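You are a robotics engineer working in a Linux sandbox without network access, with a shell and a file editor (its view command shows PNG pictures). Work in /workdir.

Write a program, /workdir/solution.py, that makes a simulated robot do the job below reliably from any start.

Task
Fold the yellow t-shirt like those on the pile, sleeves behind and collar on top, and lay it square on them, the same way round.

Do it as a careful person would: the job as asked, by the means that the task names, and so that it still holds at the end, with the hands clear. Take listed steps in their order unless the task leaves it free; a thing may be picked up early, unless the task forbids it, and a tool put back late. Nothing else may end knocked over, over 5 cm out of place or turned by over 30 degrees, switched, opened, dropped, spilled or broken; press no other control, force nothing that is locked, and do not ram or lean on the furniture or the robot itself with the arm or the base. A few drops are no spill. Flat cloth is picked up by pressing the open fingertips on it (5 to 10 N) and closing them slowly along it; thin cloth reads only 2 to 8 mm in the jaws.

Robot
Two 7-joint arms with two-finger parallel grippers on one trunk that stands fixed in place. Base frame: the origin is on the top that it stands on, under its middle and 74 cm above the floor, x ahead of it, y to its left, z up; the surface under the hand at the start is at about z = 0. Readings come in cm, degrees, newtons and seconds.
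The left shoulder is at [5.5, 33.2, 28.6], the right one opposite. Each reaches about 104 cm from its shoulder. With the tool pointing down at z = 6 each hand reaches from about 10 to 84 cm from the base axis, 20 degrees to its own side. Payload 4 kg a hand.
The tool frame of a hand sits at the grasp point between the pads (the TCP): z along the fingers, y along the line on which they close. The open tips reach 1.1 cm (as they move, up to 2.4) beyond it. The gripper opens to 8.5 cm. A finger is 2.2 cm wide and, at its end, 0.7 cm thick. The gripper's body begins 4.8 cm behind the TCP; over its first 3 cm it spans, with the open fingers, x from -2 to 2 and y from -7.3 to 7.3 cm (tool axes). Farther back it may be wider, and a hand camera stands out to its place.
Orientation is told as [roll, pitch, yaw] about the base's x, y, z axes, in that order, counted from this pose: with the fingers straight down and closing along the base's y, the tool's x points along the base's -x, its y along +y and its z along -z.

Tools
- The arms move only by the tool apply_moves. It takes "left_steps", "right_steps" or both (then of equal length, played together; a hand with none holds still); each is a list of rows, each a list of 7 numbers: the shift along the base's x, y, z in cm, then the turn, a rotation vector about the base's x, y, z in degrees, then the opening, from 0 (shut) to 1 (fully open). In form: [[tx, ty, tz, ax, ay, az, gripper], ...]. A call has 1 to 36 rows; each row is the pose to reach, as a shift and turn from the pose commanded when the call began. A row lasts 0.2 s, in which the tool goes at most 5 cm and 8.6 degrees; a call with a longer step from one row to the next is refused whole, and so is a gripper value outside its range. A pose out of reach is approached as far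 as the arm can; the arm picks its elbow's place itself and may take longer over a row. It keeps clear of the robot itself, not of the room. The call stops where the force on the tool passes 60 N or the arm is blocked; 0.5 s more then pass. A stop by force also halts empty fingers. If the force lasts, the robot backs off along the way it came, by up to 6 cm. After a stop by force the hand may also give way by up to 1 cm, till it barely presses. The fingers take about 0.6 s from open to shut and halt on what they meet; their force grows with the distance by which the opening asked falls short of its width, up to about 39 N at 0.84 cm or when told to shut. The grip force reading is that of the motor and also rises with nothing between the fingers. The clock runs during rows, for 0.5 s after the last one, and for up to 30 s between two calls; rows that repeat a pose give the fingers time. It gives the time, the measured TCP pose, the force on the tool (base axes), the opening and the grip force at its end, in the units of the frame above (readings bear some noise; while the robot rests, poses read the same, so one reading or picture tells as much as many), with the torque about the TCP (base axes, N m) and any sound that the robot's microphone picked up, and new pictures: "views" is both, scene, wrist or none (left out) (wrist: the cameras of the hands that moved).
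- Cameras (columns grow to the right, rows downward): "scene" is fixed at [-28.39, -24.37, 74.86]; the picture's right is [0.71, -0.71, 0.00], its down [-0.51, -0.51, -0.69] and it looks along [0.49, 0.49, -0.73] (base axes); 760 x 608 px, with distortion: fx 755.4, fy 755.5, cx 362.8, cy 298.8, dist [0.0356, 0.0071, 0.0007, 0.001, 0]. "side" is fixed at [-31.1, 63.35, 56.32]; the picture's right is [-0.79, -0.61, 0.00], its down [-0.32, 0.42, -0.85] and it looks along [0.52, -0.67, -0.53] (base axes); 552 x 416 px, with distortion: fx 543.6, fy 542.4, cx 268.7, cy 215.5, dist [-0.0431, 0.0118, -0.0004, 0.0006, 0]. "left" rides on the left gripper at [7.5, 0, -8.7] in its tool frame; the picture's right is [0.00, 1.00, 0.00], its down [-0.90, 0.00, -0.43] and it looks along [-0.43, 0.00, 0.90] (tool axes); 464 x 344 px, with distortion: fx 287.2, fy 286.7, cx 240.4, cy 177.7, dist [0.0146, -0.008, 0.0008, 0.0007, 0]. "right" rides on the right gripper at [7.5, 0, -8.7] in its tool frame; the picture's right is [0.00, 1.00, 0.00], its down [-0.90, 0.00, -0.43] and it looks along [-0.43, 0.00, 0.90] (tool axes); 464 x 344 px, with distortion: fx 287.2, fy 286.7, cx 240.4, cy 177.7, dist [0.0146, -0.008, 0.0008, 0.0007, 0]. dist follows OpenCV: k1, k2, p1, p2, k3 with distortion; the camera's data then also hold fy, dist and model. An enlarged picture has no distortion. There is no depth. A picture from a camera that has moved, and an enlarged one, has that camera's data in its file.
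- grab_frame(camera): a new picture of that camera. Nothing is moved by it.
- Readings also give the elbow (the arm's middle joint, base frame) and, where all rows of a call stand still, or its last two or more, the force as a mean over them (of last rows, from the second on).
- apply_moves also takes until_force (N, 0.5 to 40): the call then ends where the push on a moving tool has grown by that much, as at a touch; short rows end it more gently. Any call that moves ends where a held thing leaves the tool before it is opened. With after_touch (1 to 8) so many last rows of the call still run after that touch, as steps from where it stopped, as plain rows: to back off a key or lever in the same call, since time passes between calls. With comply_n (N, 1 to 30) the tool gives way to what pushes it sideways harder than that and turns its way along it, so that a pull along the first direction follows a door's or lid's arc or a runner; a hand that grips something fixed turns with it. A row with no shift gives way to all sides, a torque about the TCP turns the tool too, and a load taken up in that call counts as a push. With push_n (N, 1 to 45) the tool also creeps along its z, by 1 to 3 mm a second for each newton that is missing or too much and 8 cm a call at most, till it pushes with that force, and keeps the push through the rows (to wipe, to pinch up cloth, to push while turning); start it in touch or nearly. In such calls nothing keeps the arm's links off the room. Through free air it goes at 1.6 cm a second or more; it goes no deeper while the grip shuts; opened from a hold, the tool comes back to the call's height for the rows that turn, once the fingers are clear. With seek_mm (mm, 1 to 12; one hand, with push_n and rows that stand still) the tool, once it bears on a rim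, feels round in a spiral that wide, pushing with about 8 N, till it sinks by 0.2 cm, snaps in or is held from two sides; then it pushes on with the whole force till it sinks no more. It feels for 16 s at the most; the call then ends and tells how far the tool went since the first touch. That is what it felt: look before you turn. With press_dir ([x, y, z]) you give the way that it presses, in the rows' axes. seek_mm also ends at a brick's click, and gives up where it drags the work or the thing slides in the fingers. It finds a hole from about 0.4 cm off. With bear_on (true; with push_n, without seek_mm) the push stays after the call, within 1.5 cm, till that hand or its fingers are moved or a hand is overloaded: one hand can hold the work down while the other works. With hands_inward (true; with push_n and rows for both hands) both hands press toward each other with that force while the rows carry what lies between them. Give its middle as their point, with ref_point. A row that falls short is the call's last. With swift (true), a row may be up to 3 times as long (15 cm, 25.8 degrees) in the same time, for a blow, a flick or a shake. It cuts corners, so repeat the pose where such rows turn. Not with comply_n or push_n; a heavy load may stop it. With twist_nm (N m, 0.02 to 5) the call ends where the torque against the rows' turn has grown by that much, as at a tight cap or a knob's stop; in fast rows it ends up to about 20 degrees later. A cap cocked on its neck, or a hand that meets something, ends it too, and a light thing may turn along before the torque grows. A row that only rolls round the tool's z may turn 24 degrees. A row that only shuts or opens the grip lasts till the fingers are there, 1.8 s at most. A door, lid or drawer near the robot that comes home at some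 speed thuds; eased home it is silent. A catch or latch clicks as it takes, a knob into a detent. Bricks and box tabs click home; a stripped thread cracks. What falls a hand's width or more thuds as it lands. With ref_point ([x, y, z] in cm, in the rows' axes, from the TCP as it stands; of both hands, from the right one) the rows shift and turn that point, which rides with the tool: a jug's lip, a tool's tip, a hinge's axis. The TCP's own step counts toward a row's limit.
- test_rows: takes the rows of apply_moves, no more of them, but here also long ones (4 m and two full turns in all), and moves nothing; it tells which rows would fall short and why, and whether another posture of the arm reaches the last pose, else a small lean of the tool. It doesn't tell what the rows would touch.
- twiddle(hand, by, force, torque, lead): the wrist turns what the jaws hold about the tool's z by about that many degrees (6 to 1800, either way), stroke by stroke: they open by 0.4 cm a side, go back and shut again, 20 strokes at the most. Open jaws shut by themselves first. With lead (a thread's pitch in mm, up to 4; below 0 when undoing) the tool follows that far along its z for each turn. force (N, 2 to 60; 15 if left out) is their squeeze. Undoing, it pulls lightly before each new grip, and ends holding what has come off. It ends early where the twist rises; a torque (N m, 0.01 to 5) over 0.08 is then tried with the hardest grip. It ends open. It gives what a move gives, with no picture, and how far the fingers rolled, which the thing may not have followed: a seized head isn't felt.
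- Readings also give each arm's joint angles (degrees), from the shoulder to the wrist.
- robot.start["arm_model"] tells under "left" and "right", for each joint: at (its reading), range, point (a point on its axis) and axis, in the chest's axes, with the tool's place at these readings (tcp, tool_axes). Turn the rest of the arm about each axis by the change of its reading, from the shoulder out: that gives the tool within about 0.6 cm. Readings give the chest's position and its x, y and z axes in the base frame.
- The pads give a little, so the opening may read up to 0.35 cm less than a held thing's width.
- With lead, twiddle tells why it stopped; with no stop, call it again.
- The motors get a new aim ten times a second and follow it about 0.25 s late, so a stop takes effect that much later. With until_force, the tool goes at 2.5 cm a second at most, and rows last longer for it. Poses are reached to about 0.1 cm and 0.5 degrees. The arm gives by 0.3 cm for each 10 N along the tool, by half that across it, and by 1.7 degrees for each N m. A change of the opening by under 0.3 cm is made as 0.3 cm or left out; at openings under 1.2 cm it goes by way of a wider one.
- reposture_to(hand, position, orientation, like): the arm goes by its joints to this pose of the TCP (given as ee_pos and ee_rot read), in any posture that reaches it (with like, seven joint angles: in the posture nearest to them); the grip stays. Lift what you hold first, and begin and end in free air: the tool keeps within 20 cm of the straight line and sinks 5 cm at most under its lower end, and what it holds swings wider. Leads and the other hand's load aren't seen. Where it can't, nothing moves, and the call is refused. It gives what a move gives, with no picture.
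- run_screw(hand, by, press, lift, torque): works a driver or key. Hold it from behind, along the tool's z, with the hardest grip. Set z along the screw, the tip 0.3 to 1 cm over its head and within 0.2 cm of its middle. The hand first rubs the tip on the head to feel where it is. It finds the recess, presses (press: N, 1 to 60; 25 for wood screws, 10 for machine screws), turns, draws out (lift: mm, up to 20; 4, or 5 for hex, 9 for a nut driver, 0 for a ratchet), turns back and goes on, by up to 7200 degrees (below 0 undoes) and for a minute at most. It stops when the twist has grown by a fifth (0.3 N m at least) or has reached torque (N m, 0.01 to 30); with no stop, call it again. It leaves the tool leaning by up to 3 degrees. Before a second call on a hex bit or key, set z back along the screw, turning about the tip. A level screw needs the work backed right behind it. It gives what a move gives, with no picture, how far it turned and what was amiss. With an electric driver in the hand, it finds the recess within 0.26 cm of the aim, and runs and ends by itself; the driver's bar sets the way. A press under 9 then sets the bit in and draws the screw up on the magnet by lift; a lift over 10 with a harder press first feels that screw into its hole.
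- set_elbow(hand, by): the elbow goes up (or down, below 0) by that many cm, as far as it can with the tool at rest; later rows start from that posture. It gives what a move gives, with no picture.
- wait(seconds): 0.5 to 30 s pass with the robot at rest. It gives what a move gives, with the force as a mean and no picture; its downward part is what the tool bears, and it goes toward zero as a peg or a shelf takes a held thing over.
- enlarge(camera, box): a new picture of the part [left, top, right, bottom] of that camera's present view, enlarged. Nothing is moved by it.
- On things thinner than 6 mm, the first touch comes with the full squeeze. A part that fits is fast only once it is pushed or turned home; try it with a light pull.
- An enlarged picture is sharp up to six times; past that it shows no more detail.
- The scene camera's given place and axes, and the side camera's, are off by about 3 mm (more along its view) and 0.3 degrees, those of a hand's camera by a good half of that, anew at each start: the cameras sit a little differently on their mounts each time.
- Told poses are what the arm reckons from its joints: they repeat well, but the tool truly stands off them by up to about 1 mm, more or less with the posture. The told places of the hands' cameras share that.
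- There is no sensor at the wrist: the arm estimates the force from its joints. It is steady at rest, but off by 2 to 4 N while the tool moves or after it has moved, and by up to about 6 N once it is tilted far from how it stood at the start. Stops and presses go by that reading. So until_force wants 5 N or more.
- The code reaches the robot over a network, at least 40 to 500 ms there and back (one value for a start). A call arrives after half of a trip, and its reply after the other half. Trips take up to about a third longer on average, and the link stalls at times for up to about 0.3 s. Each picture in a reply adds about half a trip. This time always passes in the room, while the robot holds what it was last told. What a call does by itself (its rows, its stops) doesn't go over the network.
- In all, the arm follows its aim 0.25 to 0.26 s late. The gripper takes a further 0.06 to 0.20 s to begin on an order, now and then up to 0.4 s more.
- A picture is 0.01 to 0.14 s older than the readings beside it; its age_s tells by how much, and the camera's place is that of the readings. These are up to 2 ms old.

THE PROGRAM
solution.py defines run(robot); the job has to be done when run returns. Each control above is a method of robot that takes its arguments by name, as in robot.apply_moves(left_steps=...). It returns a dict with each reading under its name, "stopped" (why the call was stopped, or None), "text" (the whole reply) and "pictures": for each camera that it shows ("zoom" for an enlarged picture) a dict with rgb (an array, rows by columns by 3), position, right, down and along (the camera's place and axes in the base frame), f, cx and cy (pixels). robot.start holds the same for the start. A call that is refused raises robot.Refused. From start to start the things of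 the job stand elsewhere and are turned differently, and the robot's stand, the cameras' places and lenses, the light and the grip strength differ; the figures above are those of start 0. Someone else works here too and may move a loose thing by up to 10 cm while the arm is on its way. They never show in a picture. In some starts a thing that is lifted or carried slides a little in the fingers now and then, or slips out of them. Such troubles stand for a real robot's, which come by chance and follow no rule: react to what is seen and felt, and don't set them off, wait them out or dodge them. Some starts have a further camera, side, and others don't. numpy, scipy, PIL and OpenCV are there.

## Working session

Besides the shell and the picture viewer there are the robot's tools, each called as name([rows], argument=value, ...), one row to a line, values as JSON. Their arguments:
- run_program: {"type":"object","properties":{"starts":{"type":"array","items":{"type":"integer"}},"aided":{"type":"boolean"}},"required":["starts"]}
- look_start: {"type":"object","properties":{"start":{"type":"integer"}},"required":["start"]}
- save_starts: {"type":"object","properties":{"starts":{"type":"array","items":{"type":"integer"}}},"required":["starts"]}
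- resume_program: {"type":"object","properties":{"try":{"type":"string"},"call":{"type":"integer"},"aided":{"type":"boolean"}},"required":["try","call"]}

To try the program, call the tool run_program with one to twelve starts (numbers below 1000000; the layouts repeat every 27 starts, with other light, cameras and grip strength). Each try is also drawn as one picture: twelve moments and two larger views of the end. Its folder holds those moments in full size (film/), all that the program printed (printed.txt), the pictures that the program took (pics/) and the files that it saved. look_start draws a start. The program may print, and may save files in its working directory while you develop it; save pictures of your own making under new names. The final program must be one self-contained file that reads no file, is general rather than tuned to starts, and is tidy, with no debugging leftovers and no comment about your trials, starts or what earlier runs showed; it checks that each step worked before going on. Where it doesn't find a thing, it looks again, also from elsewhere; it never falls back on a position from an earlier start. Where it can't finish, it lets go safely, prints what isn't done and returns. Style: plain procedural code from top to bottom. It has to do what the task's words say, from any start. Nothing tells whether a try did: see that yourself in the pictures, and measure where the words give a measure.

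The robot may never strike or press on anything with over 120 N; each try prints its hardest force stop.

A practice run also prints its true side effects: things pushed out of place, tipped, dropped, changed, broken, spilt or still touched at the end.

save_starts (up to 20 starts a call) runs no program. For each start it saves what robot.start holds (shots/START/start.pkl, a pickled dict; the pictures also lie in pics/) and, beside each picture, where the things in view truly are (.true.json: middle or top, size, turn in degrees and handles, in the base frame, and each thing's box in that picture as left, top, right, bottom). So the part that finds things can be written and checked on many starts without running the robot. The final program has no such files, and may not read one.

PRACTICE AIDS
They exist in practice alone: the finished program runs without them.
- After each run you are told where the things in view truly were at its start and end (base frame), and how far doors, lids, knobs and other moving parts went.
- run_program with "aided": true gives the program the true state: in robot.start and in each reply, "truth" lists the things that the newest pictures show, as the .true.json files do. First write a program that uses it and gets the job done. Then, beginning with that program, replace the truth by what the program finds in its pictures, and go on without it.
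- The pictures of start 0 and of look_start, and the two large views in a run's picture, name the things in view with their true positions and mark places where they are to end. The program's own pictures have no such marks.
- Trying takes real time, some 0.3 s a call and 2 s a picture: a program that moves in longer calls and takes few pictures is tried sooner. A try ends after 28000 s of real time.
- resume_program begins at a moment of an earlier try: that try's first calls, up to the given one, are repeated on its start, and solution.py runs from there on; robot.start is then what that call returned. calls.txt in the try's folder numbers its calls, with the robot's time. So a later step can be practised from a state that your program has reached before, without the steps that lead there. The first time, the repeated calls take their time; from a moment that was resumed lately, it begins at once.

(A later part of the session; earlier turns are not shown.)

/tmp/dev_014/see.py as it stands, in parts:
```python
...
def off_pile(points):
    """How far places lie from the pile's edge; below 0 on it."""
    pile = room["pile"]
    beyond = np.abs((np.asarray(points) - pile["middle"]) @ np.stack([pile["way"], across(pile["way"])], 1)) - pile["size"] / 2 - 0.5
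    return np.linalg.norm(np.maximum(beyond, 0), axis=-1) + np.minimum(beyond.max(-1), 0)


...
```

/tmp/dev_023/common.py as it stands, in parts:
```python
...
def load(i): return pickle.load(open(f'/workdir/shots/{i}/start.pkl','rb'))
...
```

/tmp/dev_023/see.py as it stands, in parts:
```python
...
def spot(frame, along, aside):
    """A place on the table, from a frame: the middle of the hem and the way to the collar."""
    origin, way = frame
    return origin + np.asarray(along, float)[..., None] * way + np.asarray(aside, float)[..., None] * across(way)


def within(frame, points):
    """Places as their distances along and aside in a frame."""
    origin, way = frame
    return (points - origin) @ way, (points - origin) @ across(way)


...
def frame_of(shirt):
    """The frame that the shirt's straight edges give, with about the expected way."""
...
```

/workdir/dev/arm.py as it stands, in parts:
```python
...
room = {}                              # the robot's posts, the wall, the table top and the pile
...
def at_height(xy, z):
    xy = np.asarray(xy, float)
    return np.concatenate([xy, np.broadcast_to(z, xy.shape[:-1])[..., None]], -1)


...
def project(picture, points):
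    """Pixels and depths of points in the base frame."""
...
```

```bash
cd /workdir; cat dev/see.py; cat dev/note.py; cat dev/build.py; cat dev/res.py
```

```text
from arm import *

# ---------------------------------------------------------------- finding the room and the pile

MAP = 90                               # half the side of the room's map, which has cells of 1 cm
CELL = 0.2                             # side of a cell in close views


def top_view(picture, centre, half, cell, height=0.0):
    """A picture as if seen from straight above: the cells' places, their colours and which of them it shows."""
    steps = np.arange(-half, half, cell)
    places = np.stack(np.meshgrid(steps, steps, indexing="ij"), -1) + centre
    pixels = project(picture, at_height(places, height(places) if callable(height) else height))[0].astype(np.float32)
    smooth = cv2.GaussianBlur(picture["rgb"].astype(np.float32), (0, 0), max(0.7, 1.6 * cell))
    return places, cv2.remap(smooth, pixels, None, cv2.INTER_LINEAR) + 2, cv2.remap(picture["clear"], pixels, None, cv2.INTER_NEAREST) > 0


def blueness(colours):
    """About 0.5 for grey, less for warm colours and least for yellow."""
    return colours[..., 2] / (colours[..., 0] + colours[..., 1])


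def disc(radius):
    return np.hypot(*np.ogrid[-int(radius):int(radius) + 1, -int(radius):int(radius) + 1]) <= radius


def largest_blob(mask):
    labels, count = ndimage.label(mask)
    return ndimage.binary_fill_holes(labels == np.bincount(labels.ravel())[1:].argmax() + 1) if count else mask


def grey_cells(places, colours, shown):
    """The cells that have the colour of the table round the robot's foot."""
    near = shown & (np.linalg.norm(places, axis=-1) < 35)
    if near.sum() < 100:
        return np.zeros_like(shown)
    light, blue = colours.sum(-1), blueness(colours)
    return shown & (blue > 0.82 * np.percentile(blue[near], 85)) & (light > 0.35 * np.percentile(light[near], 70))


def find_wall(pictures, lead):
    """Normal and distance of the wall, from the dark line where the table meets it; None if no line leads the others enough."""
    normals = toward(np.arange(0, 360, 1.5))
    votes = np.zeros((len(normals), 2 * MAP))
    for picture in pictures:
        places, colours, shown = top_view(picture, (0, 0), MAP, 0.5)
        dip = cv2.morphologyEx(np.log(colours.sum(-1)), cv2.MORPH_BLACKHAT, disc(7).astype(np.uint8))
        line = ndimage.binary_erosion(grey_cells(places, colours, shown), disc(5)) & (dip > 0.05)
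        for row, distances in zip(votes, normals @ places[line].T):
            row += np.histogram(distances, 2 * MAP, (0, MAP), weights=np.minimum(dip[line], 0.25))[0]
    votes = ndimage.uniform_filter1d(votes, 3)
    votes[:, :50] = 0
    way, distance = np.unravel_index(votes.argmax(), votes.shape)
    now['dbg'] = (votes.max(), votes[normals @ normals[way] < 0.98].max())  # DEBUG
    return (normals[way], distance / 2) if votes.max() > lead * votes[normals @ normals[way] < 0.98].max() else None


def map_table(pictures):
    """Note how far each cell lies inside the free table top; gives maps of how yellow and how light things on it are, and the largest blind spot."""
    table, yellow, light, views = np.zeros((4, 2 * MAP, 2 * MAP))
    for picture in pictures:
        places, colours, shown = top_view(picture, (0, 0), MAP, 1.0)
        normals, distances = room["walls"]
        before = (places @ normals.T < distances).all(-1)
        grey, cloth = grey_cells(places, colours, shown) & before, shown & (blueness(colours) < 0.27)
        level = np.log(colours.sum(-1))
        floor = ndimage.minimum_filter(np.where(ndimage.binary_erosion(grey, disc(2)), ndimage.median_filter(level, 7), 99), 27)
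        light += np.where(grey, np.clip(level - ndimage.maximum_filter(np.where(grey, floor, 0), 27), 0, 0.35), 0)
        table += grey
        yellow += cloth * (0.35 - blueness(colours))
        views += shown
    views_or_one = np.maximum(views, 1)
    yellow, light = ndimage.gaussian_filter(yellow / views_or_one, 4), ndimage.gaussian_filter(light / views_or_one, 5)
    apart, nearest = ndimage.distance_transform_edt(views == 0, return_indices=True)
    top = (table > 0.7 * views)[tuple(nearest)] & (apart < 12) & before
    top = largest_blob(ndimage.binary_opening(top, disc(2)))
    top = largest_blob(ndimage.binary_closing(top | (yellow > 0.4 * yellow.max()), disc(5))) & before
    free = ndimage.distance_transform_edt(top) - ndimage.distance_transform_edt(~top)
    for *middle, _, radius in room["posts"][room["posts"][:, 2] < 5]:
        free = np.minimum(free, np.linalg.norm(places - middle, axis=-1) - radius + 0.5)
    room["free"] = free
    return yellow * (free > 0), light * (free > 4), places[largest_blob(before & (apart > 2) & (np.linalg.norm(places, axis=-1) < 55))]


def free_around(points):
    """How far points of the table lie from its edges and from the robot's feet."""
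    return ndimage.map_coordinates(room["free"], np.moveaxis(np.asarray(points) + MAP, -1, 0), order=1, cval=-MAP)


def peak_of(chart):
    return np.array(np.unravel_index(chart.argmax(), chart.shape)) - float(MAP)


def pile_outline(picture, centre, height):
    """Middle, collar direction and size of the light top of the pile, or None if it doesn't show whole."""
    places, colours, shown = top_view(picture, centre, 28, CELL, height)
    level = np.log(np.minimum(colours.sum(-1), 3.6 * colours[..., 2])).astype(np.float32)        # yellow counts as dark
    seamless = cv2.morphologyEx(level, cv2.MORPH_CLOSE, disc(4).astype(np.uint8))
    near = shown & (np.linalg.norm(places - centre, axis=-1) < 13)
    if near.sum() * CELL ** 2 < 300:
        return None
    white = np.percentile(seamless[near], 80)
    core = largest_blob(ndimage.binary_opening(shown & (seamless > white - 0.12), disc(8)))
    if not 150 < core.sum() * CELL ** 2 < 600:
        return None
    middle, ways, outs = places[core].mean(0), toward(np.arange(360)), np.arange(5, 14, 0.1)
    for _ in range(2):                 # the sides are four lines, square to each other, at which the brightness falls
        lines = middle + outs[:, None, None, None] * ways + np.arange(-6, 6.1, 0.5)[:, None, None] * across(ways)
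        bright, seen = (ndimage.map_coordinates(chart, np.moveaxis(lines - places[0, 0], -1, 0) / CELL, order=1).mean(1)
                        for chart in (np.maximum(seamless, white - 0.45), shown.astype(float)))
        fall = -ndimage.gaussian_filter1d(bright, 2, axis=0, order=1) * (seen > 0.8)
        sides = ndimage.uniform_filter1d(fall.max(0).reshape(4, 90).sum(0), 3, mode="wrap").argmax() + np.arange(0, 360, 90)
        reach = outs[fall.argmax(0)[sides]]
        middle = middle + reach @ ways[sides] / 2
    inside = np.abs((places - middle) @ ways[sides].T).max(-1) < reach.mean() - 1
    seams = inside & (seamless - level > np.percentile((seamless - level)[inside], 97))
    collar = ways[sides] @ (np.median(places[seams], axis=0) - middle)
    way, size = ways[sides[collar.argmax()]], np.roll(reach[:2] + reach[2:], collar.argmax())
    now['dbg'] = (inside, seams, fall.max(0)[np.roll(sides, -collar.argmax())], collar.max())  # DEBUG
    if collar.max() < 3 or fall.max(0)[sides].min() < 0.004:
        return None
    return {"middle": middle + 0.35 * way, "way": way, "size": size + (1.6, 1.1)}        # rounded edges and the collar's tips lie beyond the lines


# ---------------------------------------------------------------- finding the shirt

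def bare_around(points):
    """How far the bare table reaches round these places."""
    return np.minimum(free_around(points), off_pile(points))


def ground(points, margin=0.0):
    """Height of what cloth at these places lies on."""
    return (off_pile(points) < margin) * room["pile"]["top"]


def grey_in(picture):
    """The blueness that grey things have in a picture."""
    colours = picture["rgb"][picture["clear"] > 0] + 2.0
    blue = blueness(colours[colours.sum(-1) > 0.7 * np.percentile(colours.sum(-1), 80)])
    return np.clip(np.median(blue[blue > 0.85 * np.percentile(blue, 90)]), 0.45, 0.65)


def yellow_cells(pictures, centre, half, height):
    """Places, which of them show the shirt's colour, and which show at all; the first picture of a place counts."""
    blue, margin = np.nan, 12 * (off_pile(centre) < -3)
    for picture in pictures:
        places, colours, shown = top_view(picture, centre, half, CELL, lambda places: ground(places, margin) + height)
        blue = np.where(shown & np.isnan(blue), blueness(colours) / grey_in(picture), blue)
    sure = (blue < 0.44) & (free_around(places) > -6)
    return places, (blue < 0.59) & ndimage.binary_dilation(sure, disc(3)), ~np.isnan(blue)


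def shirt_in(pictures, centre, height):
    """The shirt's area, outline and print as points, and the parts of its outline that may be hidden; None if it doesn't show."""
    places, cloth, shown = yellow_cells(pictures, centre, 44, height)
    blob = largest_blob(ndimage.binary_opening(ndimage.binary_closing(cloth, disc(2)), disc(2)))
    if blob.sum() * CELL ** 2 < 60:
        return None
    contour = max(cv2.findContours(blob.astype(np.uint8), cv2.RETR_EXTERNAL, cv2.CHAIN_APPROX_NONE)[0], key=len)[:, 0]
    return {"area": places[blob], "outline": evenly(places[contour[:, 1], contour[:, 0]]), "height": height,
            "print": places[blob & ~cloth & shown],
            "hidden": places[ndimage.binary_dilation(blob, disc(1)) & ~blob & ~shown & (free_around(places) > 1.5)]}


def evenly(outline):
    """A closed outline, smoothed, anticlockwise and with four points to the cm."""
    outline = ndimage.gaussian_filter1d(outline, 1.5, axis=0, mode="wrap")
    if (across(outline) * np.roll(outline, -1, 0)).sum() < 0:
        outline = outline[::-1]
    closed = np.r_[outline, outline[:1]]
    along = np.r_[0, np.linalg.norm(np.diff(closed, axis=0), axis=1).cumsum()]
    return np.stack([np.interp(np.arange(0, along[-1], 0.25), along, closed[:, i]) for i in (0, 1)], 1)


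def has_moved(shirt, picture, centre):
    """Whether a close picture shows the shirt elsewhere than it was."""
    places, cloth, shown = yellow_cells([picture], centre, 9, shirt["height"])
    light = top_view(picture, centre, 9, CELL, lambda places: ground(places) + shirt["height"])[1].sum(-1)
    inside = np.zeros(cloth.shape, np.uint8)
    cv2.fillPoly(inside, [((shirt["outline"] - places[0, 0]) / CELL)[:, ::-1].round().astype(np.int32)], 1)
    gained = cloth & ~ndimage.binary_dilation(inside, disc(12))
    lost = shown & ~cloth & ndimage.binary_erosion(inside, disc(9), border_value=1) & (light > 0.7 * np.median(light))
    note('moved?', [], gained.sum() * CELL ** 2, lost.sum() * CELL ** 2, shown.sum() * CELL ** 2)
    return (gained.sum() + lost.sum()) * CELL ** 2 > 12 + len(shirt["print"]) * CELL ** 2


def farthest(points, origin):
    return points[np.linalg.norm(points - origin, axis=1).argmax()]


def sleeves_in_heap(shirt):
    """Pinches and closing directions for the sleeves of a crumpled shirt, the one that goes left first; None if no cuff shows."""
    outline, area = shirt["outline"], shirt["area"]
    best = (-NEVER, None)
    for count in range(24, 44):        # a cuff shows as a straight edge between two square corners
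        ends = np.roll(outline, -count, 0)
        inward = across(unit(ends - outline))
        bulge = np.ptp([((np.roll(outline, -k, 0) - outline) * inward).sum(1) for k in range(2, count - 1)], axis=0)
        squareness = np.minimum((unit(np.roll(outline, 5, 0) - outline) * inward).sum(1), (unit(np.roll(ends, -5, 0) - ends) * inward).sum(1))
        score = squareness - 1.5 * bulge
        i = score.argmax()
        best = max(best, (score[i], np.array([outline[i], ends[i]]), inward[i]), key=lambda found: found[0])
    score, cuff, inward = best
    now['cuff'] = round(score, 2)  # DEBUG
    if score < 0.35:
        return None
    middle = cuff.mean(0)
    core = area[cKDTree(outline).query(area)[0] > 2.0]        # leaves out narrow tips, such as the collar's
    lobe = farthest(core, middle)
    collar = farthest(outline[np.linalg.norm(outline - lobe, axis=1) > 5], middle)
    leftward = across(unit(lobe - middle))
    collar_side = np.sign((collar - lobe) @ leftward)
    corner = cuff[(collar_side * cuff @ leftward).argmax()]
    pinches = [lobe + 1.4 * unit(lobe - middle), corner + 0.5 * unit(middle - corner)]
    closings = [heading(leftward), heading(inward)]
    return np.array(pinches)[::int(collar_side)], np.array(closings)[::int(collar_side)]


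def spot(frame, along, aside):
    """A place on the table, from a frame: the middle of the hem and the way to the collar."""
    origin, way = frame
    return origin + np.asarray(along, float)[..., None] * way + np.asarray(aside, float)[..., None] * across(way)


def within(frame, points):
    """Places as their distances along and aside in a frame."""
    origin, way = frame
    return (points - origin) @ way, (points - origin) @ across(way)


def extents(values, keys, rows):
    """The highest and the lowest of the values whose keys lie near each of the rows."""
    near = [values[np.abs(keys - row) < max(0.6, np.abs(keys - row).min() + 0.3)] for row in np.atleast_1d(rows)]
    return np.array([(part.max(), part.min()) for part in near])


def ends_at(shirt, frame, asides):
    """Where the shirt ends toward the collar and toward the hem, at these distances aside."""
    return extents(*within(frame, shirt["area"]), asides)


def edges_at(shirt, frame, alongs):
    """Where the shirt ends to the left and to the right, at these distances along."""
    return extents(*within(frame, shirt["area"])[::-1], alongs)


def frame_of(shirt):
    """The frame that the shirt's straight edges give, with about the expected way."""
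    chords, angle = np.roll(shirt["outline"], -20, 0) - shirt["outline"], heading(shirt["way"])
    for width in (25, 15, 10, 10):
        off = (heading(chords) - angle + 45) % 90 - 45
        angle += np.average(off, weights=np.exp(-(off / width) ** 2))
    frame = (shirt["area"].mean(0), toward(angle))
    foot = np.median(ends_at(shirt, frame, np.arange(-5, 6))[:, 1])
    return spot(frame, foot, np.median(edges_at(shirt, frame, foot + np.arange(3, 14)), axis=0).mean()), frame[1]


def neck_of(shirt, frame):
    """The middle between the two tips of the collar, or None if they don't show."""
    hull = shirt["outline"][np.sort(cv2.convexHull(shirt["outline"].astype(np.float32), returnPoints=False)[:, 0])]
    middles, widths = (hull + np.roll(hull, 1, 0)) / 2, np.linalg.norm(hull - np.roll(hull, 1, 0), axis=1)
    along, aside = within(frame, middles)
    fits = (along > 28) & (np.abs(aside) < 4.5) & (widths > 6.5) & (widths < 13)
    return middles[fits][along[fits].argmax()] if fits.any() else None
import time, os, traceback
def note(tag, hands=(), *more):
    r = now['reply']; now.setdefault('t0', time.time())
    with open('log.txt', 'a') as f:
        print(f"[{time.time()-now['t0']:.0f}s t={r['t']}]", tag, *more, 'STOP '+str(r['stopped'])[:120] if r['stopped'] and hands else '', file=f)
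        if tag != 'hop':
            for h in hands: print('    ', h, r[h+'_ee_pos'], r[h+'_ee_rot'], 'F', r[h+'_contact_force'], 'open', r[h+'_opening'], np.round(r[h+'_joint angles']).astype(int).tolist(), file=f)
        if hands and 'short' in r['text']: print('     SHORT', [l for l in r['text'].split('\n') if 'short' in l], file=f)
        for t in r.get('truth', []) or []:
            if 'yellow' in t['name']:
                if t != now.get('Y') and tag != 'hop': print('     own', t['own_corners'], 'neck', t['neck'], 'open', t['lies_open'], 'top', t['top_z'], file=f)
                now['Y'] = t
            if 'white' in t['name']: now['Wh'] = (t['centre'], t['yaw'] + 90)
def keep(tag, shirt, **more):
    import pickle
    now['kept'] = now.get('kept', 0) + 1
    pickle.dump((tag, shirt, room, now.get('Y'), more), open(f"state{now['kept']:02d}.pkl", 'wb'))
def variant(*options):
    try: return options[int(os.getcwd().split('start')[-1].split('_')[0]) // 27 % len(options)]
    except ValueError: return options[0]
def cached_frame(choose):
    import pickle
    f = f"/workdir/frames/fr{int(os.getcwd().split('start')[-1].split('_')[0]) % 27}.pkl"
    return pickle.load(open(f, 'rb')) if os.path.exists(f) else choose()
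def filmed(legs, speed):
    count = len(next(iter(legs.values()))); ks = sorted({0, 2, count // 2 - 3, count - 5, count - 3, count - 2, count - 1, count})
    for a, b in zip(ks, ks[1:]):
        if follow({h: leg[a:b] for h, leg in legs.items()}, speed) < b - a: return a
        mid = np.mean([now['reply'][h + '_ee_pos'] for h in legs], axis=0) - (0, 0, 9)
        row = []
        for c in ('scene', 'side'):
            if c not in now['robot'].start['pictures']: continue
            p = now['robot'].start['pictures'][c]; uv, d = project(p, mid); r = p['f'] * 22 / d; H, W = p['rgb'].shape[:2]
            u, v = np.clip(uv[0], r, W - r), np.clip(uv[1], r, H - r)
            row.append(cv2.resize(now['robot'].enlarge(camera=c, box=[int(u - r + 1), int(v - r + 1), int(u + r - 1), int(v + r - 1)])['pictures']['zoom']['rgb'], (280, 280)))
        now.setdefault('frames', []).append(np.vstack(row))
    cv2.imwrite('flight.png', np.hstack(now['frames'][-7:])[..., ::-1])
    return count
# python dev/build.py [final] : joins the parts into solution.py
import sys,re
final='final' in sys.argv; out=''
for name in ('arm','see','plans','job'):
    t=open(f'/workdir/dev/{name}.py').read()
    t=re.sub(r'^from (arm|see|plans) import \*\n+','',t)
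    t=t.replace("exec(open('/workdir/dev/note.py').read())  # DEBUG\n",'' if final else '\n\n'+open('/workdir/dev/note.py').read())
    out+=t.rstrip()+'\n\n\n'
if final: out=out.replace('#FINAL ','')
if final: out=''.join(l for l in out.splitlines(True) if '# DEBUG' not in l and not l.strip().startswith('note('))
open('/workdir/solution.py','w').write(out.rstrip()+'\n'); compile(out,'solution','exec'); print(len(out.splitlines()),'lines')
# python dev/res.py RUN START STATE 'code' : a solution.py that goes on from a kept state (for resume_program)
import sys,subprocess
subprocess.run(['python','/workdir/dev/build.py'],check=True)
run,start,state,code=sys.argv[1:5]
open('/workdir/solution.py','a').write(f'''

class Proxy:
    def __init__(s, robot, start): s.robot, s.start, s.Refused = robot, start, robot.Refused
    def __getattr__(s, name): return getattr(s.robot, name)

def run(robot):
    import pickle
    start = pickle.load(open('/workdir/shots/{start}/start.pkl', 'rb'))
    now.update(robot=Proxy(robot, start), reply=robot.start)
    read_arms(start)
    tag, shirt, rm, Y, more = pickle.load(open('/workdir/runs/{run}_start{start}/state{int(state):02d}.pkl', 'rb'))
    room.update(rm)
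    for hand in HANDS: now[hand]['opening'] = AJAR
    f = '/workdir/frames/reach{start}.pkl'
    if not os.path.exists(f):
        chart_reach(); pickle.dump([now[h]['reach'] for h in HANDS], open(f, 'wb'))
    now['left']['reach'], now['right']['reach'] = pickle.load(open(f, 'rb'))
    try:
        {code}
    except (Trouble, robot.Refused) as trouble:
        note('TROUBLE', [], trouble)
    except Exception:
        note('CRASH', [], traceback.format_exc()[-900:])
''')
```

```bash
cd /workdir; ls; ls tries 2>/dev/null | tail -20; cat /tmp/t10.py; cat /tmp/t11.py; cat dev/states.py dev/brief.py
```

```text
dev
frames
pics
runs
shots
solution.py
start0
import sys,glob,re
for r in sys.argv[1:]:
  for d in sorted(glob.glob(f'/workdir/runs/{r}_start*'),key=lambda d:int(d.split('start')[-1])%27):
    t=open(d+'/log.txt').read(); first=re.search(r'=== side (-?1)',t)
    for part in t.split('=== transfer')[1:2]:
        mv=re.findall(r'\] move \w+ .*\n((?:     (?:left|right) .*\n){2})',part); res=re.search(r'RESULT(.*)',part); pl=re.findall(r'\] plan (\S+) (.*)',part.split('carried')[0])
        if len(mv)<3 or not res: continue
        g=lambda m:{h:(float(z),float(o)) for h,z,o in re.findall(r'(left|right) .* F \[\S+ \S+ (\S+)\] open (\S+)',m)}
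        sk=dict(re.findall(r"'(left|right)': \(\[[^\]]*\], \[[^\]]*\], (\d+)",pl[-1][1]))
        print(d[-12:],int(d.split('start')[-1])%27,part.split('\n')[0],'first',first and first[1],'cost',pl[-1][0],' '.join(f"{h[0]}: sk{sk[h]} F{g(mv[0])[h][0]} o{g(mv[1])[h][1]}>{g(mv[2])[h][1]}" for h in ('left','right')),'|',re.sub(r'\s+',' ',res[1]))
import sys,glob,re
import numpy as np
for r in sys.argv[1:]:
  for d in sorted(glob.glob(f'/workdir/runs/{r}_start*'),key=lambda d:int(d.split('start')[-1])%27):
    t=open(d+'/log.txt').read()
    for part in t.split('=== side')[1:]:
        pl=re.findall(r'\] plan (\S+) (.*)',part.split('carried')[0]); re_=re.search(r'reached \[([^\]]*)\]',part,re.S)
        if not pl or not re_: continue
        R=np.array(re_[1].split(),float)
        G=re.findall(r"'(left|right)': \(\[[^\]]*\], \[([^\]]*)\], (\d+)",pl[-1][1])
        mv=re.findall(r'\] move \w+ .*\n((?:     (?:left|right) .*\n){1,2})',part)
        g=lambda m:{h:(float(z),float(o)) for h,z,o in re.findall(r'(left|right) .* F \[\S+ \S+ (\S+)\] open (\S+)',m)}
        print(d[-12:],'%2d'%(int(d.split('start')[-1])%27),re.sub(r'\s+',' ',part.split('\n')[0]).ljust(20),'cost',pl[-1][0].rjust(5),'sleeve %.1f mid %.1f hem %.1f'%(np.median(R[10:]),np.median(R[5:9]),np.median(R[:3])),' '.join(f"{h[0]} sk{k} tilt{np.degrees(np.arccos(-float(z.split(',')[2]))):.0f} o{g(mv[1]).get(h,(0,0))[1]}" for h,z,k in G))
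import sys,glob,re,pickle; sys.path.insert(0,'/workdir/dev')
from see import *
# each kept look of a run as a top view, collar way up:  run slice size px per_row [starts]
sel=eval('np.s_['+sys.argv[2]+']'); S=float(sys.argv[3]); px=int(sys.argv[4]); per=int(sys.argv[5]); rows=[]
ds=sorted(glob.glob('/workdir/runs/'+sys.argv[1]+'_start*'),key=lambda d:int(d.split('start')[-1])%27)
if sys.argv[6:]: ds=[d for d in ds if d.split('start')[-1] in sys.argv[6:]]
for d in ds:
    fs=sorted(glob.glob(d+'/state*.pkl')); o=[]
    for f in (fs[sel] if isinstance(sel,slice) else [fs[i] for i in np.atleast_1d(sel) if -len(fs)<=i<len(fs)]):
        tag,sh,rm,Y,more=pickle.load(open(f,'rb')); room.update(rm); a=sh['way']; b=across(a); c=(sh['area'].min(0)+sh['area'].max(0))/2; p=rm['pile']
        if off_pile(c)<0: c=p['middle']
        g=np.linspace(S/2,-S/2,px); pl=c+g[:,None,None]*a+g[None,:,None]*b
        uv=project(sh['pictures'][0],at_height(pl,(off_pile(c)<0)*p['top']+sh['height']))[0].astype(np.float32); v=cv2.remap(sh['pictures'][0]['rgb'],uv,None,cv2.INTER_LINEAR).astype(float)
        v=np.clip(v*(215/max(1,np.percentile(v.max(2),95))),0,255).astype(np.uint8)
        to=lambda q:(np.stack([(q-c)@b,(q-c)@a],-1)*-px/S+px/2).astype(np.int32)
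        cv2.polylines(v,[to(spot((p['middle'],p['way']),np.array([1,1,-1,-1])*p['size'][0]/2,np.array([1,-1,-1,1])*p['size'][1]/2))],True,(255,0,255),1)
        cv2.putText(v,d.split('start')[-1]+' '+f[-6:-4],(3,14),0,0.5,(255,0,0),1); o.append(v)
    if o: rows.append(o)
n=max(map(len,rows)); z=np.zeros((px,px,3),np.uint8); rows=[np.hstack(r+[z]*(n-len(r))) for r in rows]
while len(rows)%per: rows.append(0*rows[0])
cv2.imwrite('/workdir/dev/v.png',np.vstack([np.hstack(rows[k:k+per]) for k in range(0,len(rows),per)])[...,::-1])
import sys,glob,re
ds=sorted(glob.glob('/workdir/runs/'+sys.argv[1]+'_start*'),key=lambda d:int(d.split('start')[-1])%27)
pat=sys.argv[2] if len(sys.argv)>2 and sys.argv[2] else r'place|slide plan|===|laid|size|stack|RESULT|TROUBLE|CRASH|carried False|reach |plan 1000'
for d in ds:
    s=d.split('start')[-1]
    if sys.argv[3:] and s not in sys.argv[3:]: continue
    L=open(d+'/log.txt').read().split('\n'); T=[l for l in L if l.startswith('[')]
    print('#',s,int(s)%27,T[-1].split(']')[0]+']',' | '.join(re.sub(r'\s+',' ',re.sub(r' \{.*','',l.split('] ',1)[1])).strip().replace('[ ','[').replace('. ',' ').replace('.]',']') for l in T if re.match(pat,l.split('] ',1)[1]) or re.search('size',l.split('] ',1)[1][:12]) and 'size' in pat))
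```

```bash
cd /workdir; python dev/states.py 027 '-2:' 34 330 3; python /tmp/t10.py 027; ls runs/027_start663; ls runs | tail -30 | tr '\n' ' '
```

```text
027_start648 0  [19.6 18. ]  first -1 cost 13.1 l: sk0 F12.1 o0.56>0.48 r: sk0 F7.7 o0.64>0.6 |  [ 0.1 -0.1 0.4 0.6] 2 [20.4 19.6] 
027_start649 1  [18.1 17.2]  first -1 cost 18.9 l: sk0 F11.7 o0.72>0.56 r: sk0 F11.2 o0.6>0.56 |  [ 1. -1.4 0.1 0.8] -3 [19.5 19.4] 
027_start657 9  [19.6 18.1]  first -1 cost 3.7 l: sk0 F10.8 o0.68>0.65 r: sk0 F4.6 o0.65>0.65 |  [ 0.1 -0.8 -0.9 0.6] -4 [19.2 18. ] 
027_start660 12  [18.2 18.9]  first 1 cost 4.9 l: sk0 F13.5 o0.65>0.61 r: sk0 F7.2 o0.61>0.54 |  [-0.1 -0.6 1. -0.3] 3 [19.2 18.9] 
027_start662 14  [18.9 16.7]  first -1 cost 10.8 l: sk0 F10.6 o0.47>0.4 r: sk0 F3.7 o0.55>0.51 |  [ 0.6 -1.2 -1.1 0.9] -3 [19.3 18.4] 
027_start663 15  [19.2 18.1]  first -1 cost 3.2 l: sk0 F10.4 o0.6>0.56 r: sk0 F5.8 o0.76>0.68 |  [ 0.4 -0.3 2.1 0.1] 2 [20.2 21. ] 
027_start665 17  [19.9 17.4]  first -1 cost 10.4 l: sk0 F9.5 o0.48>0.44 r: sk0 F3.6 o0.6>0.56 |  [ 0.7 -0.5 1.7 0.2] 4 [20.3 20. ] 
027_start668 20  [20.2 18.5]  first -1 cost 13.3 l: sk0 F9.2 o0.64>0.48 r: sk0 F6.4 o0.68>0.56 |  [-0.3 0.9 1.4 0.1] 3 [21. 19.8] 
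027_start669 21  [19.8 17.3]  first -1 cost 22.6 l: sk0 F10.5 o0.6>0.39 r: sk0 F5.7 o0.6>0.6 |  [ 0.6 -0.6 0.8 1.3] -2 [20.1 20.8] 
027_start672 24  [19.5 16.6]  first -1 cost 14.0 l: sk0 F10.7 o0.59>0.49 r: sk0 F4.7 o0.49>0.43 |  [ 0.6 -0.9 -0.4 0.3] 0 [20. 18.5] 
calls.txt
film
film.png
log.txt
pics
printed.txt
solution.py
state01.pkl
state02.pkl
state03.pkl
state04.pkl
state05.pkl
state06.pkl
state07.pkl
state08.pkl
state09.pkl
state10.pkl
022_start613 022_start616 022_start617 022_start618 023_start621 023_start623 023_start625 023_start627 023_start629 023_start632 023_start633 023_start634 023_start639 023_start643 023_start645 023_start647 025_start645 026_start645 027_start648 027_start649 027_start651 027_start657 027_start660 027_start662 027_start663 027_start665 027_start668 027_start669 027_start670 027_start672 
```

View /workdir/dev/v.png

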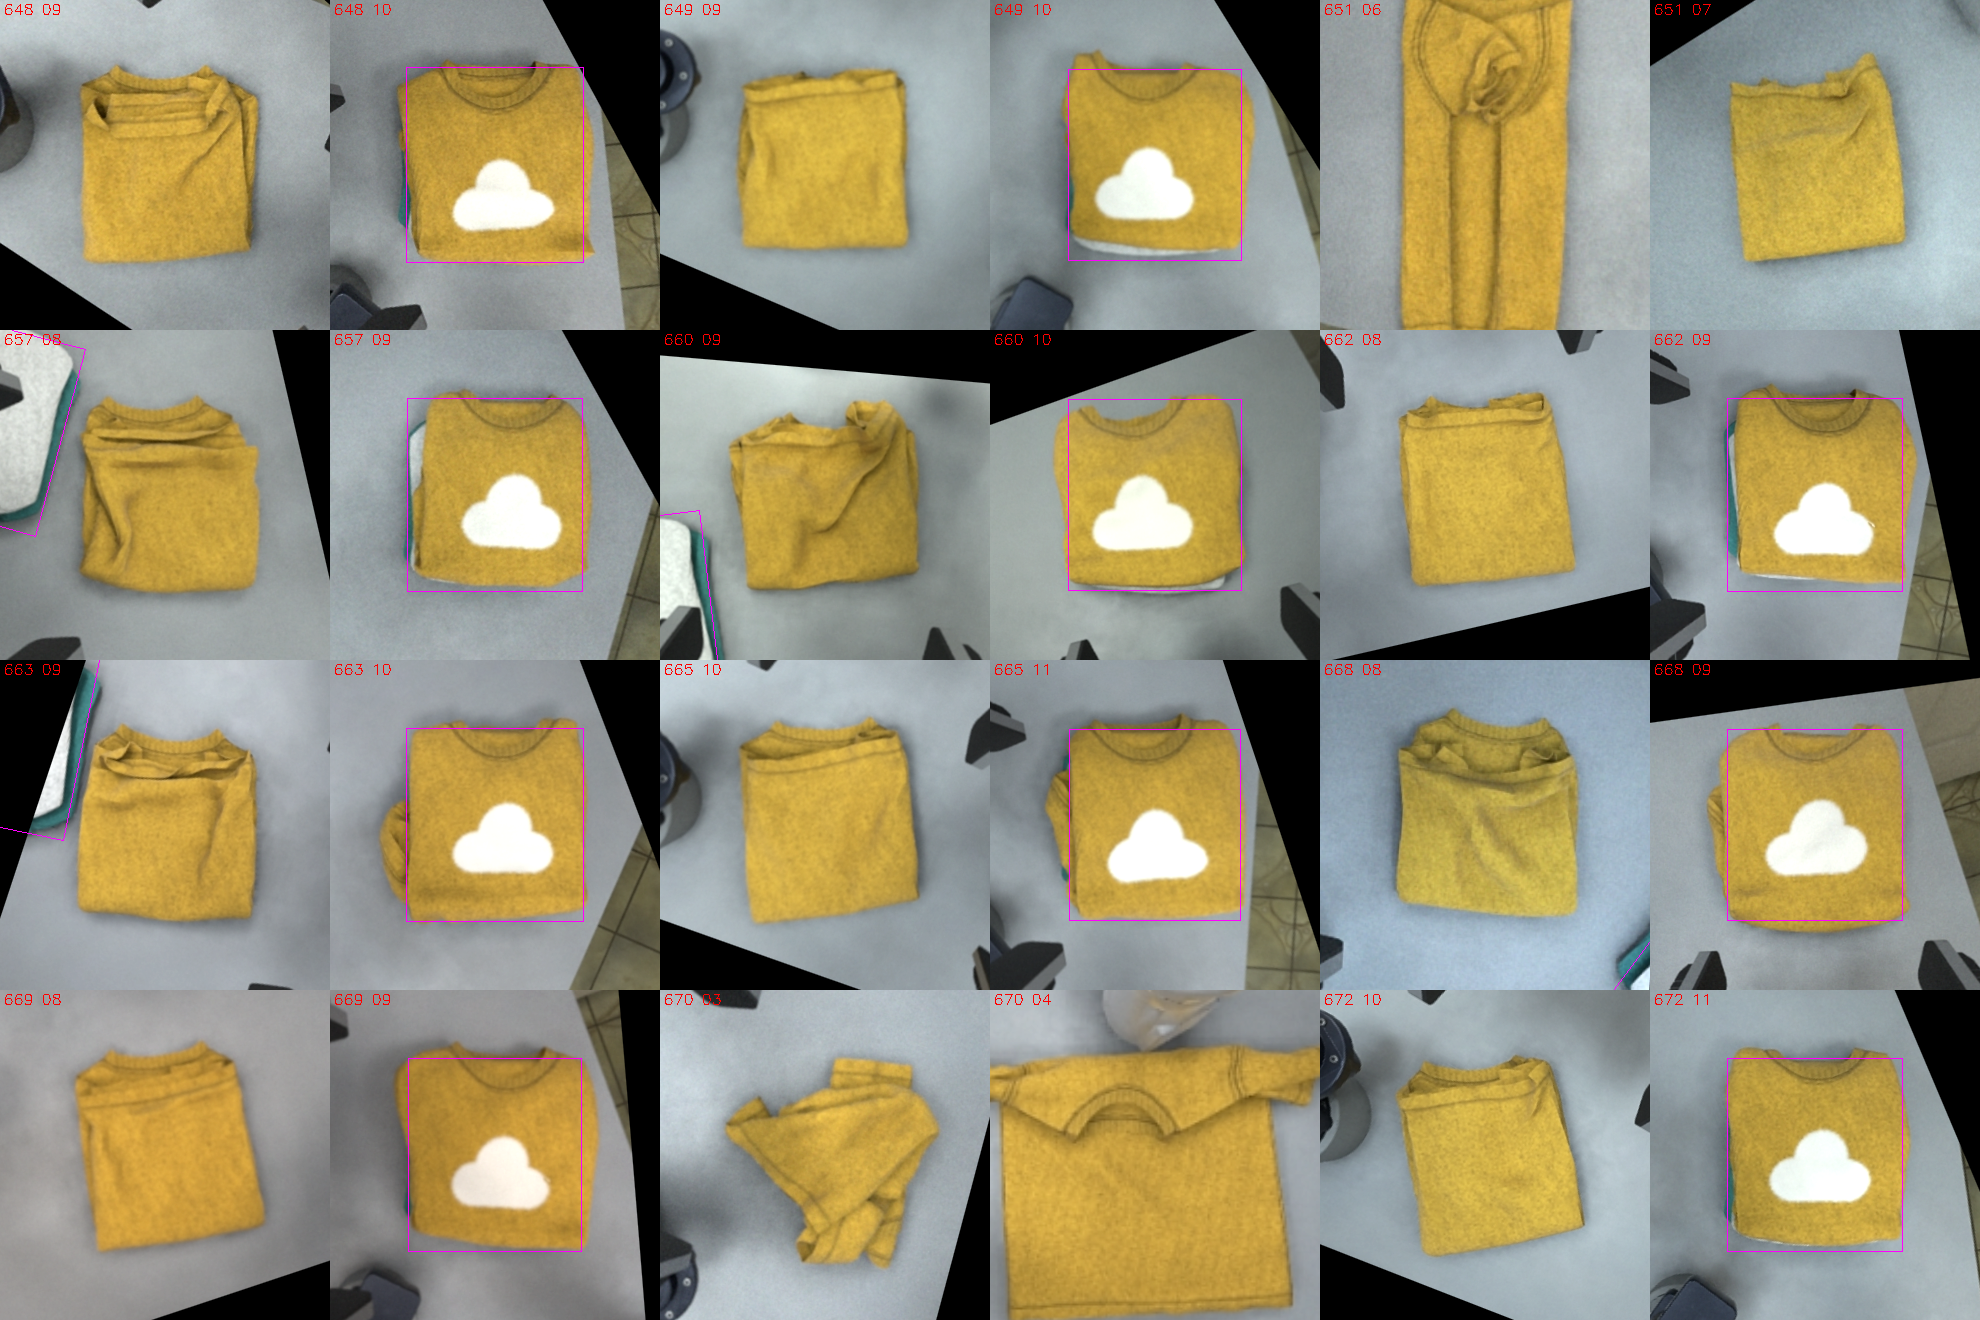

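```bash
cd /workdir; cat > /tmp/h1.py <<'E'
import sys,glob,re,pickle; sys.path.insert(0,'/workdir/dev')
from see import *
for r in sys.argv[1:]:
  for d in sorted(glob.glob(f'/workdir/runs/{r}_start*'),key=lambda d:int(d.split('start')[-1])%27):
    out=[]
    for f in sorted(glob.glob(d+'/state*.pkl'))[-5:]:
        tag,sh,rm,Y,more=pickle.load(open(f,'rb')); room.update(rm); fr=frame_of(sh)
        a,s=within(fr,sh['area'])
        if np.ptp(s)>24: continue
        C=np.array(Y['own_corners']); al,asd=within(fr,C[:,:2])
        out.append(('P' if off_pile(sh['area'].mean(0))<0 else 'S' if a.max()<27 else 'L')+' '+' '.join('%4.1f,%5.1f'%(x,y) for x,y in zip(al,asd)))
    print(d[-3:],'%2d'%(int(d.split('start')[-1])%27),*out,sep='\n     ')
print(Y)
E
python /tmp/h1.py 027
```

```text
648
      0
     L  0.6, -2.1  1.3,  1.9 32.1,  7.0 30.5,  0.2
     S 18.7, -3.3 16.7,  2.0 13.2,  7.1 11.7,  0.7
     S 19.0, -3.1 16.7,  2.4 13.2,  7.3 11.8,  1.0
     P 16.1,  8.9 15.3, -4.8 15.0, -6.7 15.3, -1.1
649
      1
     L  0.1, -2.5  1.0,  3.0 27.5,  0.2 29.0,  5.5
     S 18.1, -1.6 17.7,  3.8  8.6,  0.0 10.0,  5.6
     S 18.2, -1.9 18.0,  3.9  8.6,  0.1 10.1,  5.6
     P 17.3,  8.5 14.7, -5.6 12.1,  0.9 15.7, -2.8
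651
      3
     L  0.2, -1.4  0.5,  2.5 29.3, -3.0 31.1, -1.0
     S 18.8, -3.1 18.3,  3.5  9.9, -2.8 11.7, -0.8
657
      9
     L  0.4, -4.1  0.5,  4.6 27.8, -5.2 27.4,  3.8
     S 16.2, -5.1 18.1,  5.9 10.1, -4.4  9.8,  4.9
     S 16.4, -5.4 17.8,  5.7 10.4, -5.0 10.0,  4.6
     P 14.5,  6.9 12.9, -6.5 11.2,  5.2 13.0, -3.5
660
     12
     L -0.1, -3.5  1.1,  4.0 27.0,  7.6 28.8,  3.0
     L -0.0, -3.8  1.0,  3.7 26.1,  7.4 27.9,  3.0
     S 18.1, -3.9 16.6,  5.4  8.2,  7.1  9.8,  3.1
     S 18.5, -4.0 16.7,  5.3  8.1,  6.8  9.8,  2.9
     P 16.5,  6.6 13.3, -6.3 10.1, -6.9 12.6, -3.1
662
     14
     L -0.1, -2.2  1.0,  1.7 30.1, -3.0 28.5,  4.0
     S 18.4, -2.6 17.5,  1.8 10.7, -3.3  9.2,  3.9
     S 18.7, -2.4 17.9,  1.8 11.0, -2.9 10.0,  4.0
     P 18.2,  6.7 14.9, -5.2 12.9,  3.9 13.2, -2.6
663
     15
     L -0.3, -5.2  2.6,  3.7 28.5, -3.6 27.5,  3.3
     S 17.3, -4.1 15.3,  5.2 10.1, -3.3  9.0,  3.7
     S 17.9, -4.4 15.8,  4.9 10.6, -3.9  9.7,  3.4
     P 11.1,  9.0 13.5, -7.3 12.2,  2.6 13.5, -4.0
665
     17
     L -0.0, -2.4  1.3,  1.6 29.9, -3.2 28.3,  4.4
     S 18.1, -4.4 16.6,  2.0 11.3, -3.0  9.6,  4.7
     S 18.8, -4.8 17.0,  1.8 11.8, -3.2 10.1,  4.4
     P 14.7,  9.2 14.4, -5.6 14.1,  2.7 15.1, -2.5
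668
     20
     L -0.9, -3.8  3.0,  2.7 24.2, 12.0 27.7,  4.2
     L -0.7, -4.1  3.2,  2.6 24.1,  5.9 28.0,  3.7
     S 17.0, -4.3 16.8,  5.8  6.5,  6.2 10.2,  3.1
     P 15.3, 10.0 11.6, -6.0 11.1, -8.3 15.7, -2.3
669
     21
     L  0.4, -2.4  1.3,  3.9 29.7, -3.0 29.0,  3.6
     S 17.9, -2.5 17.4,  3.2 11.3, -3.1 10.8,  3.5
     S 17.8, -2.7 17.2,  3.1 11.4, -3.2 10.5,  3.6
     P 17.3,  8.7 14.1, -5.2 13.0,  2.2 17.3,  1.7
670
     22
     S 17.6,  5.3  8.6,  7.0  1.7,  4.0 19.0, -7.8
     S 16.3,  8.3  7.0,  5.9  0.2,  2.4 19.6, -6.2
     S 16.8,  9.1  7.3,  6.5  0.6,  3.0 19.5, -6.1
672
     24
     L  0.3, -1.7  1.5,  1.1 32.2,  3.5 29.1,  4.9
     S 17.4, -3.2 15.8,  1.6 14.2,  2.9 10.4,  4.7
     S 18.0, -3.8 16.3,  1.5 14.9,  2.6 10.9,  4.6
     P 16.1,  7.7 13.5, -4.7 15.0, -3.7 15.2, -2.3
{'name': 'yellow t-shirt', 'centre': [24.0, -0.2, 5.5], 'corners': [[22.3, -11.9, 4.6], [36.6, 0.2, 2.7], [27.0, 12.6, 4.8], [12.4, 1.5, 6.4]], 'top_z': 7.8, 'own_corners': [[24.8, 9.6, 4.6], [30.2, -1.8, 4.7], [30.8, -0.1, 4.2], [30.1, 1.1, 5.4]], 'lies_open': 0.3, 'neck': [32.0, 6.0, 2.0]}
```

```bash
cd /workdir; python /tmp/t11.py 027; for d in runs/027_start*; do echo $d $(grep '     own' $d/log.txt | tail -1 | sed 's/.*neck/neck/'); done; cat runs/027_start672/printed.txt | head; tail -5 runs/027_start672/calls.txt
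```

```text
027_start648  0  -1 [9. 8.] 2        cost   7.5 sleeve 8.8 mid 8.6 hem 8.0 l sk0 tilt20 o0.2 r sk0 tilt11 o0.24
027_start648  0  1 [9.1 8. ] 2       cost   9.6 sleeve 8.4 mid 8.3 hem 8.1 l sk0 tilt11 o0.32 r sk15 tilt20 o0.24
027_start649  1  -1 [9. 8.] 2        cost  22.8 sleeve 6.5 mid 6.7 hem 6.0 l sk165 tilt30 o0.32 r sk0 tilt30 o0.32
027_start649  1  1 [10. 9.] 2        cost   2.7 sleeve 10.2 mid 10.0 hem 9.7 l sk0 tilt11 o0.44 r sk0 tilt0 o0.24
027_start651  3  -1 [9. 8.] 2        cost  14.8 sleeve 7.8 mid 7.6 hem 6.9 l sk0 tilt11 o0.44 r sk0 tilt11 o0.32
027_start651  3  1 [9.6 8.5] 2       cost   2.2 sleeve 8.9 mid 8.9 hem 9.1 l sk0 tilt11 o0.28 r sk0 tilt0 o0.24
027_start657  9  -1 [9. 8.] 2        cost  22.9 sleeve 8.6 mid 8.4 hem 7.3 l sk0 tilt0 o0.24 r sk0 tilt11 o0.43
027_start657  9  1 [9.3 8.3] 2       cost  42.1 sleeve 7.5 mid 8.5 hem 8.9 r sk30 tilt0 o0.32 l sk165 tilt0 o0.24
027_start660 12  1 [9. 8.] 2         cost   4.9 sleeve 9.1 mid 9.1 hem 8.4 r sk0 tilt11 o0.37 l sk0 tilt0 o0.24
027_start660 12  -1 [9. 7.7] 2       cost   9.6 sleeve 8.3 mid 8.3 hem 7.9 r sk0 tilt0 o0.24 l sk0 tilt11 o0.24
027_start662 14  -1 [9. 8.] 2        cost   5.6 sleeve 8.4 mid 8.4 hem 8.1 l sk0 tilt20 o0.21 r sk0 tilt11 o0.25
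027_start662 14  1 [9.3 7.9] 2       cost  13.5 sleeve 8.1 mid 7.9 hem 7.7 l sk0 tilt11 o0.29 r sk0 tilt11 o0.29
027_start663 15  -1 [9. 8.] 2        cost  19.6 sleeve 8.7 mid 8.9 hem 7.2 l sk0 tilt0 o0.32 r sk0 tilt11 o0.44
027_start663 15  1 [9.2 8.3] 2       cost  21.3 sleeve 8.6 mid 9.0 hem 8.8 l sk165 tilt20 o0.24 r sk165 tilt20 o0.64
027_start665 17  -1 [9. 8.] 2        cost   9.6 sleeve 8.1 mid 8.6 hem 8.6 l sk165 tilt20 o0.2 r sk0 tilt11 o0.23
027_start665 17  1 [9.4 7.7] 2       cost   6.4 sleeve 8.9 mid 8.4 hem 7.5 l sk0 tilt11 o0.23 r sk0 tilt0 o0.29
027_start668 20  -1 [9. 8.] 2        cost  17.7 sleeve 8.6 mid 8.6 hem 7.9 l sk0 tilt0 o0.2 r sk0 tilt11 o0.24
027_start668 20  1 [9.2 8. ] 2       cost  28.8 sleeve 11.0 mid 9.5 hem 8.0 r sk0 tilt0 o0.32 l sk0 tilt0 o0.28
027_start668 20  1 [9.2 8. ] 1       cost   3.2 sleeve 9.4 mid 9.6 hem 8.0 r sk0 tilt0 o0.52
027_start669 21  -1 [9. 8.] 2        cost  10.7 sleeve 8.1 mid 8.1 hem 7.5 l sk165 tilt20 o0.21 r sk0 tilt11 o0.27
027_start669 21  1 [9.4 8.2] 2       cost  12.5 sleeve 9.2 mid 9.4 hem 9.1 l sk0 tilt11 o0.39 r sk0 tilt11 o0.24
027_start672 24  -1 [9. 8.] 2        cost   4.0 sleeve 8.0 mid 8.1 hem 7.9 l sk0 tilt20 o0.36 r sk0 tilt11 o0.23
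027_start672 24  1 [9.5 8. ] 2       cost  11.1 sleeve 8.5 mid 8.3 hem 7.5 l sk0 tilt11 o0.23 r sk15 tilt20 o0.33
runs/027_start648 neck [32.7, 3.2, 3.9] open 0.31 top 7.6
runs/027_start649 neck [31.4, 2.5, 2.9] open 0.3 top 7.6
runs/027_start651 neck [-16.7, 34.9, 0.2] open 0.27 top 3.7
runs/027_start657 neck [50.7, -12.8, 2.4] open 0.29 top 7.8
runs/027_start660 neck [44.5, -14.4, 4.7] open 0.29 top 8.3
runs/027_start662 neck [30.7, 5.0, 3.0] open 0.29 top 7.5
runs/027_start663 neck [48.5, -14.8, 2.8] open 0.33 top 7.4
runs/027_start665 neck [32.0, 5.5, 2.6] open 0.32 top 7.5
runs/027_start668 neck [53.8, -20.0, 3.1] open 0.34 top 7.9
runs/027_start669 neck [32.4, -0.8, 2.3] open 0.33 top 7.7
runs/027_start670 neck [-4.2, -23.4, 0.6] open 0.7 top 3.3
runs/027_start672 neck [32.0, 6.0, 2.0] open 0.3 top 7.8
280 752.7 s reposture_to
281 755.7 s reposture_to
282 757.1 s apply_moves
283 757.3 s grab_frame
284 758.8 s apply_moves
```

```bash
cd /workdir; python - <<'E'
import sys,glob,re,pickle; sys.path.insert(0,'/workdir/dev')
from see import *
o=[]
for d in sorted(glob.glob('/workdir/runs/027_start*'),key=lambda d:int(d.split('start')[-1])%27):
    best=None
    for f in sorted(glob.glob(d+'/state*.pkl')):
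        tag,sh,rm,Y,more=pickle.load(open(f,'rb')); room.update(rm); fr=frame_of(sh); a,s=within(fr,sh['area'])
        if np.ptp(s)<24 and a.max()>30: best=(sh,fr)
    if not best: continue
    sh,fr=best; px=10; ga=np.arange(42,-3,-1/px); gs=np.arange(15,-15,-1/px)
    pl=spot(fr,ga[:,None]+0*gs,gs+0*ga[:,None]); uv=project(sh['pictures'][0],at_height(pl,0.6))[0].astype(np.float32); v=cv2.remap(sh['pictures'][0]['rgb'],uv,None,cv2.INTER_LINEAR).astype(float)
    v=np.clip(v*(215/np.percentile(v.max(2),95)),0,255).astype(np.uint8); cv2.putText(v,d[-3:],(3,14),0,0.5,(255,0,0),1); o.append(v)
while len(o)%6: o.append(0*o[0])
cv2.imwrite('/workdir/dev/v.png',np.vstack([np.hstack(o[k:k+6]) for k in range(0,len(o),6)])[...,::-1])
E
```

```text
(no output)
```

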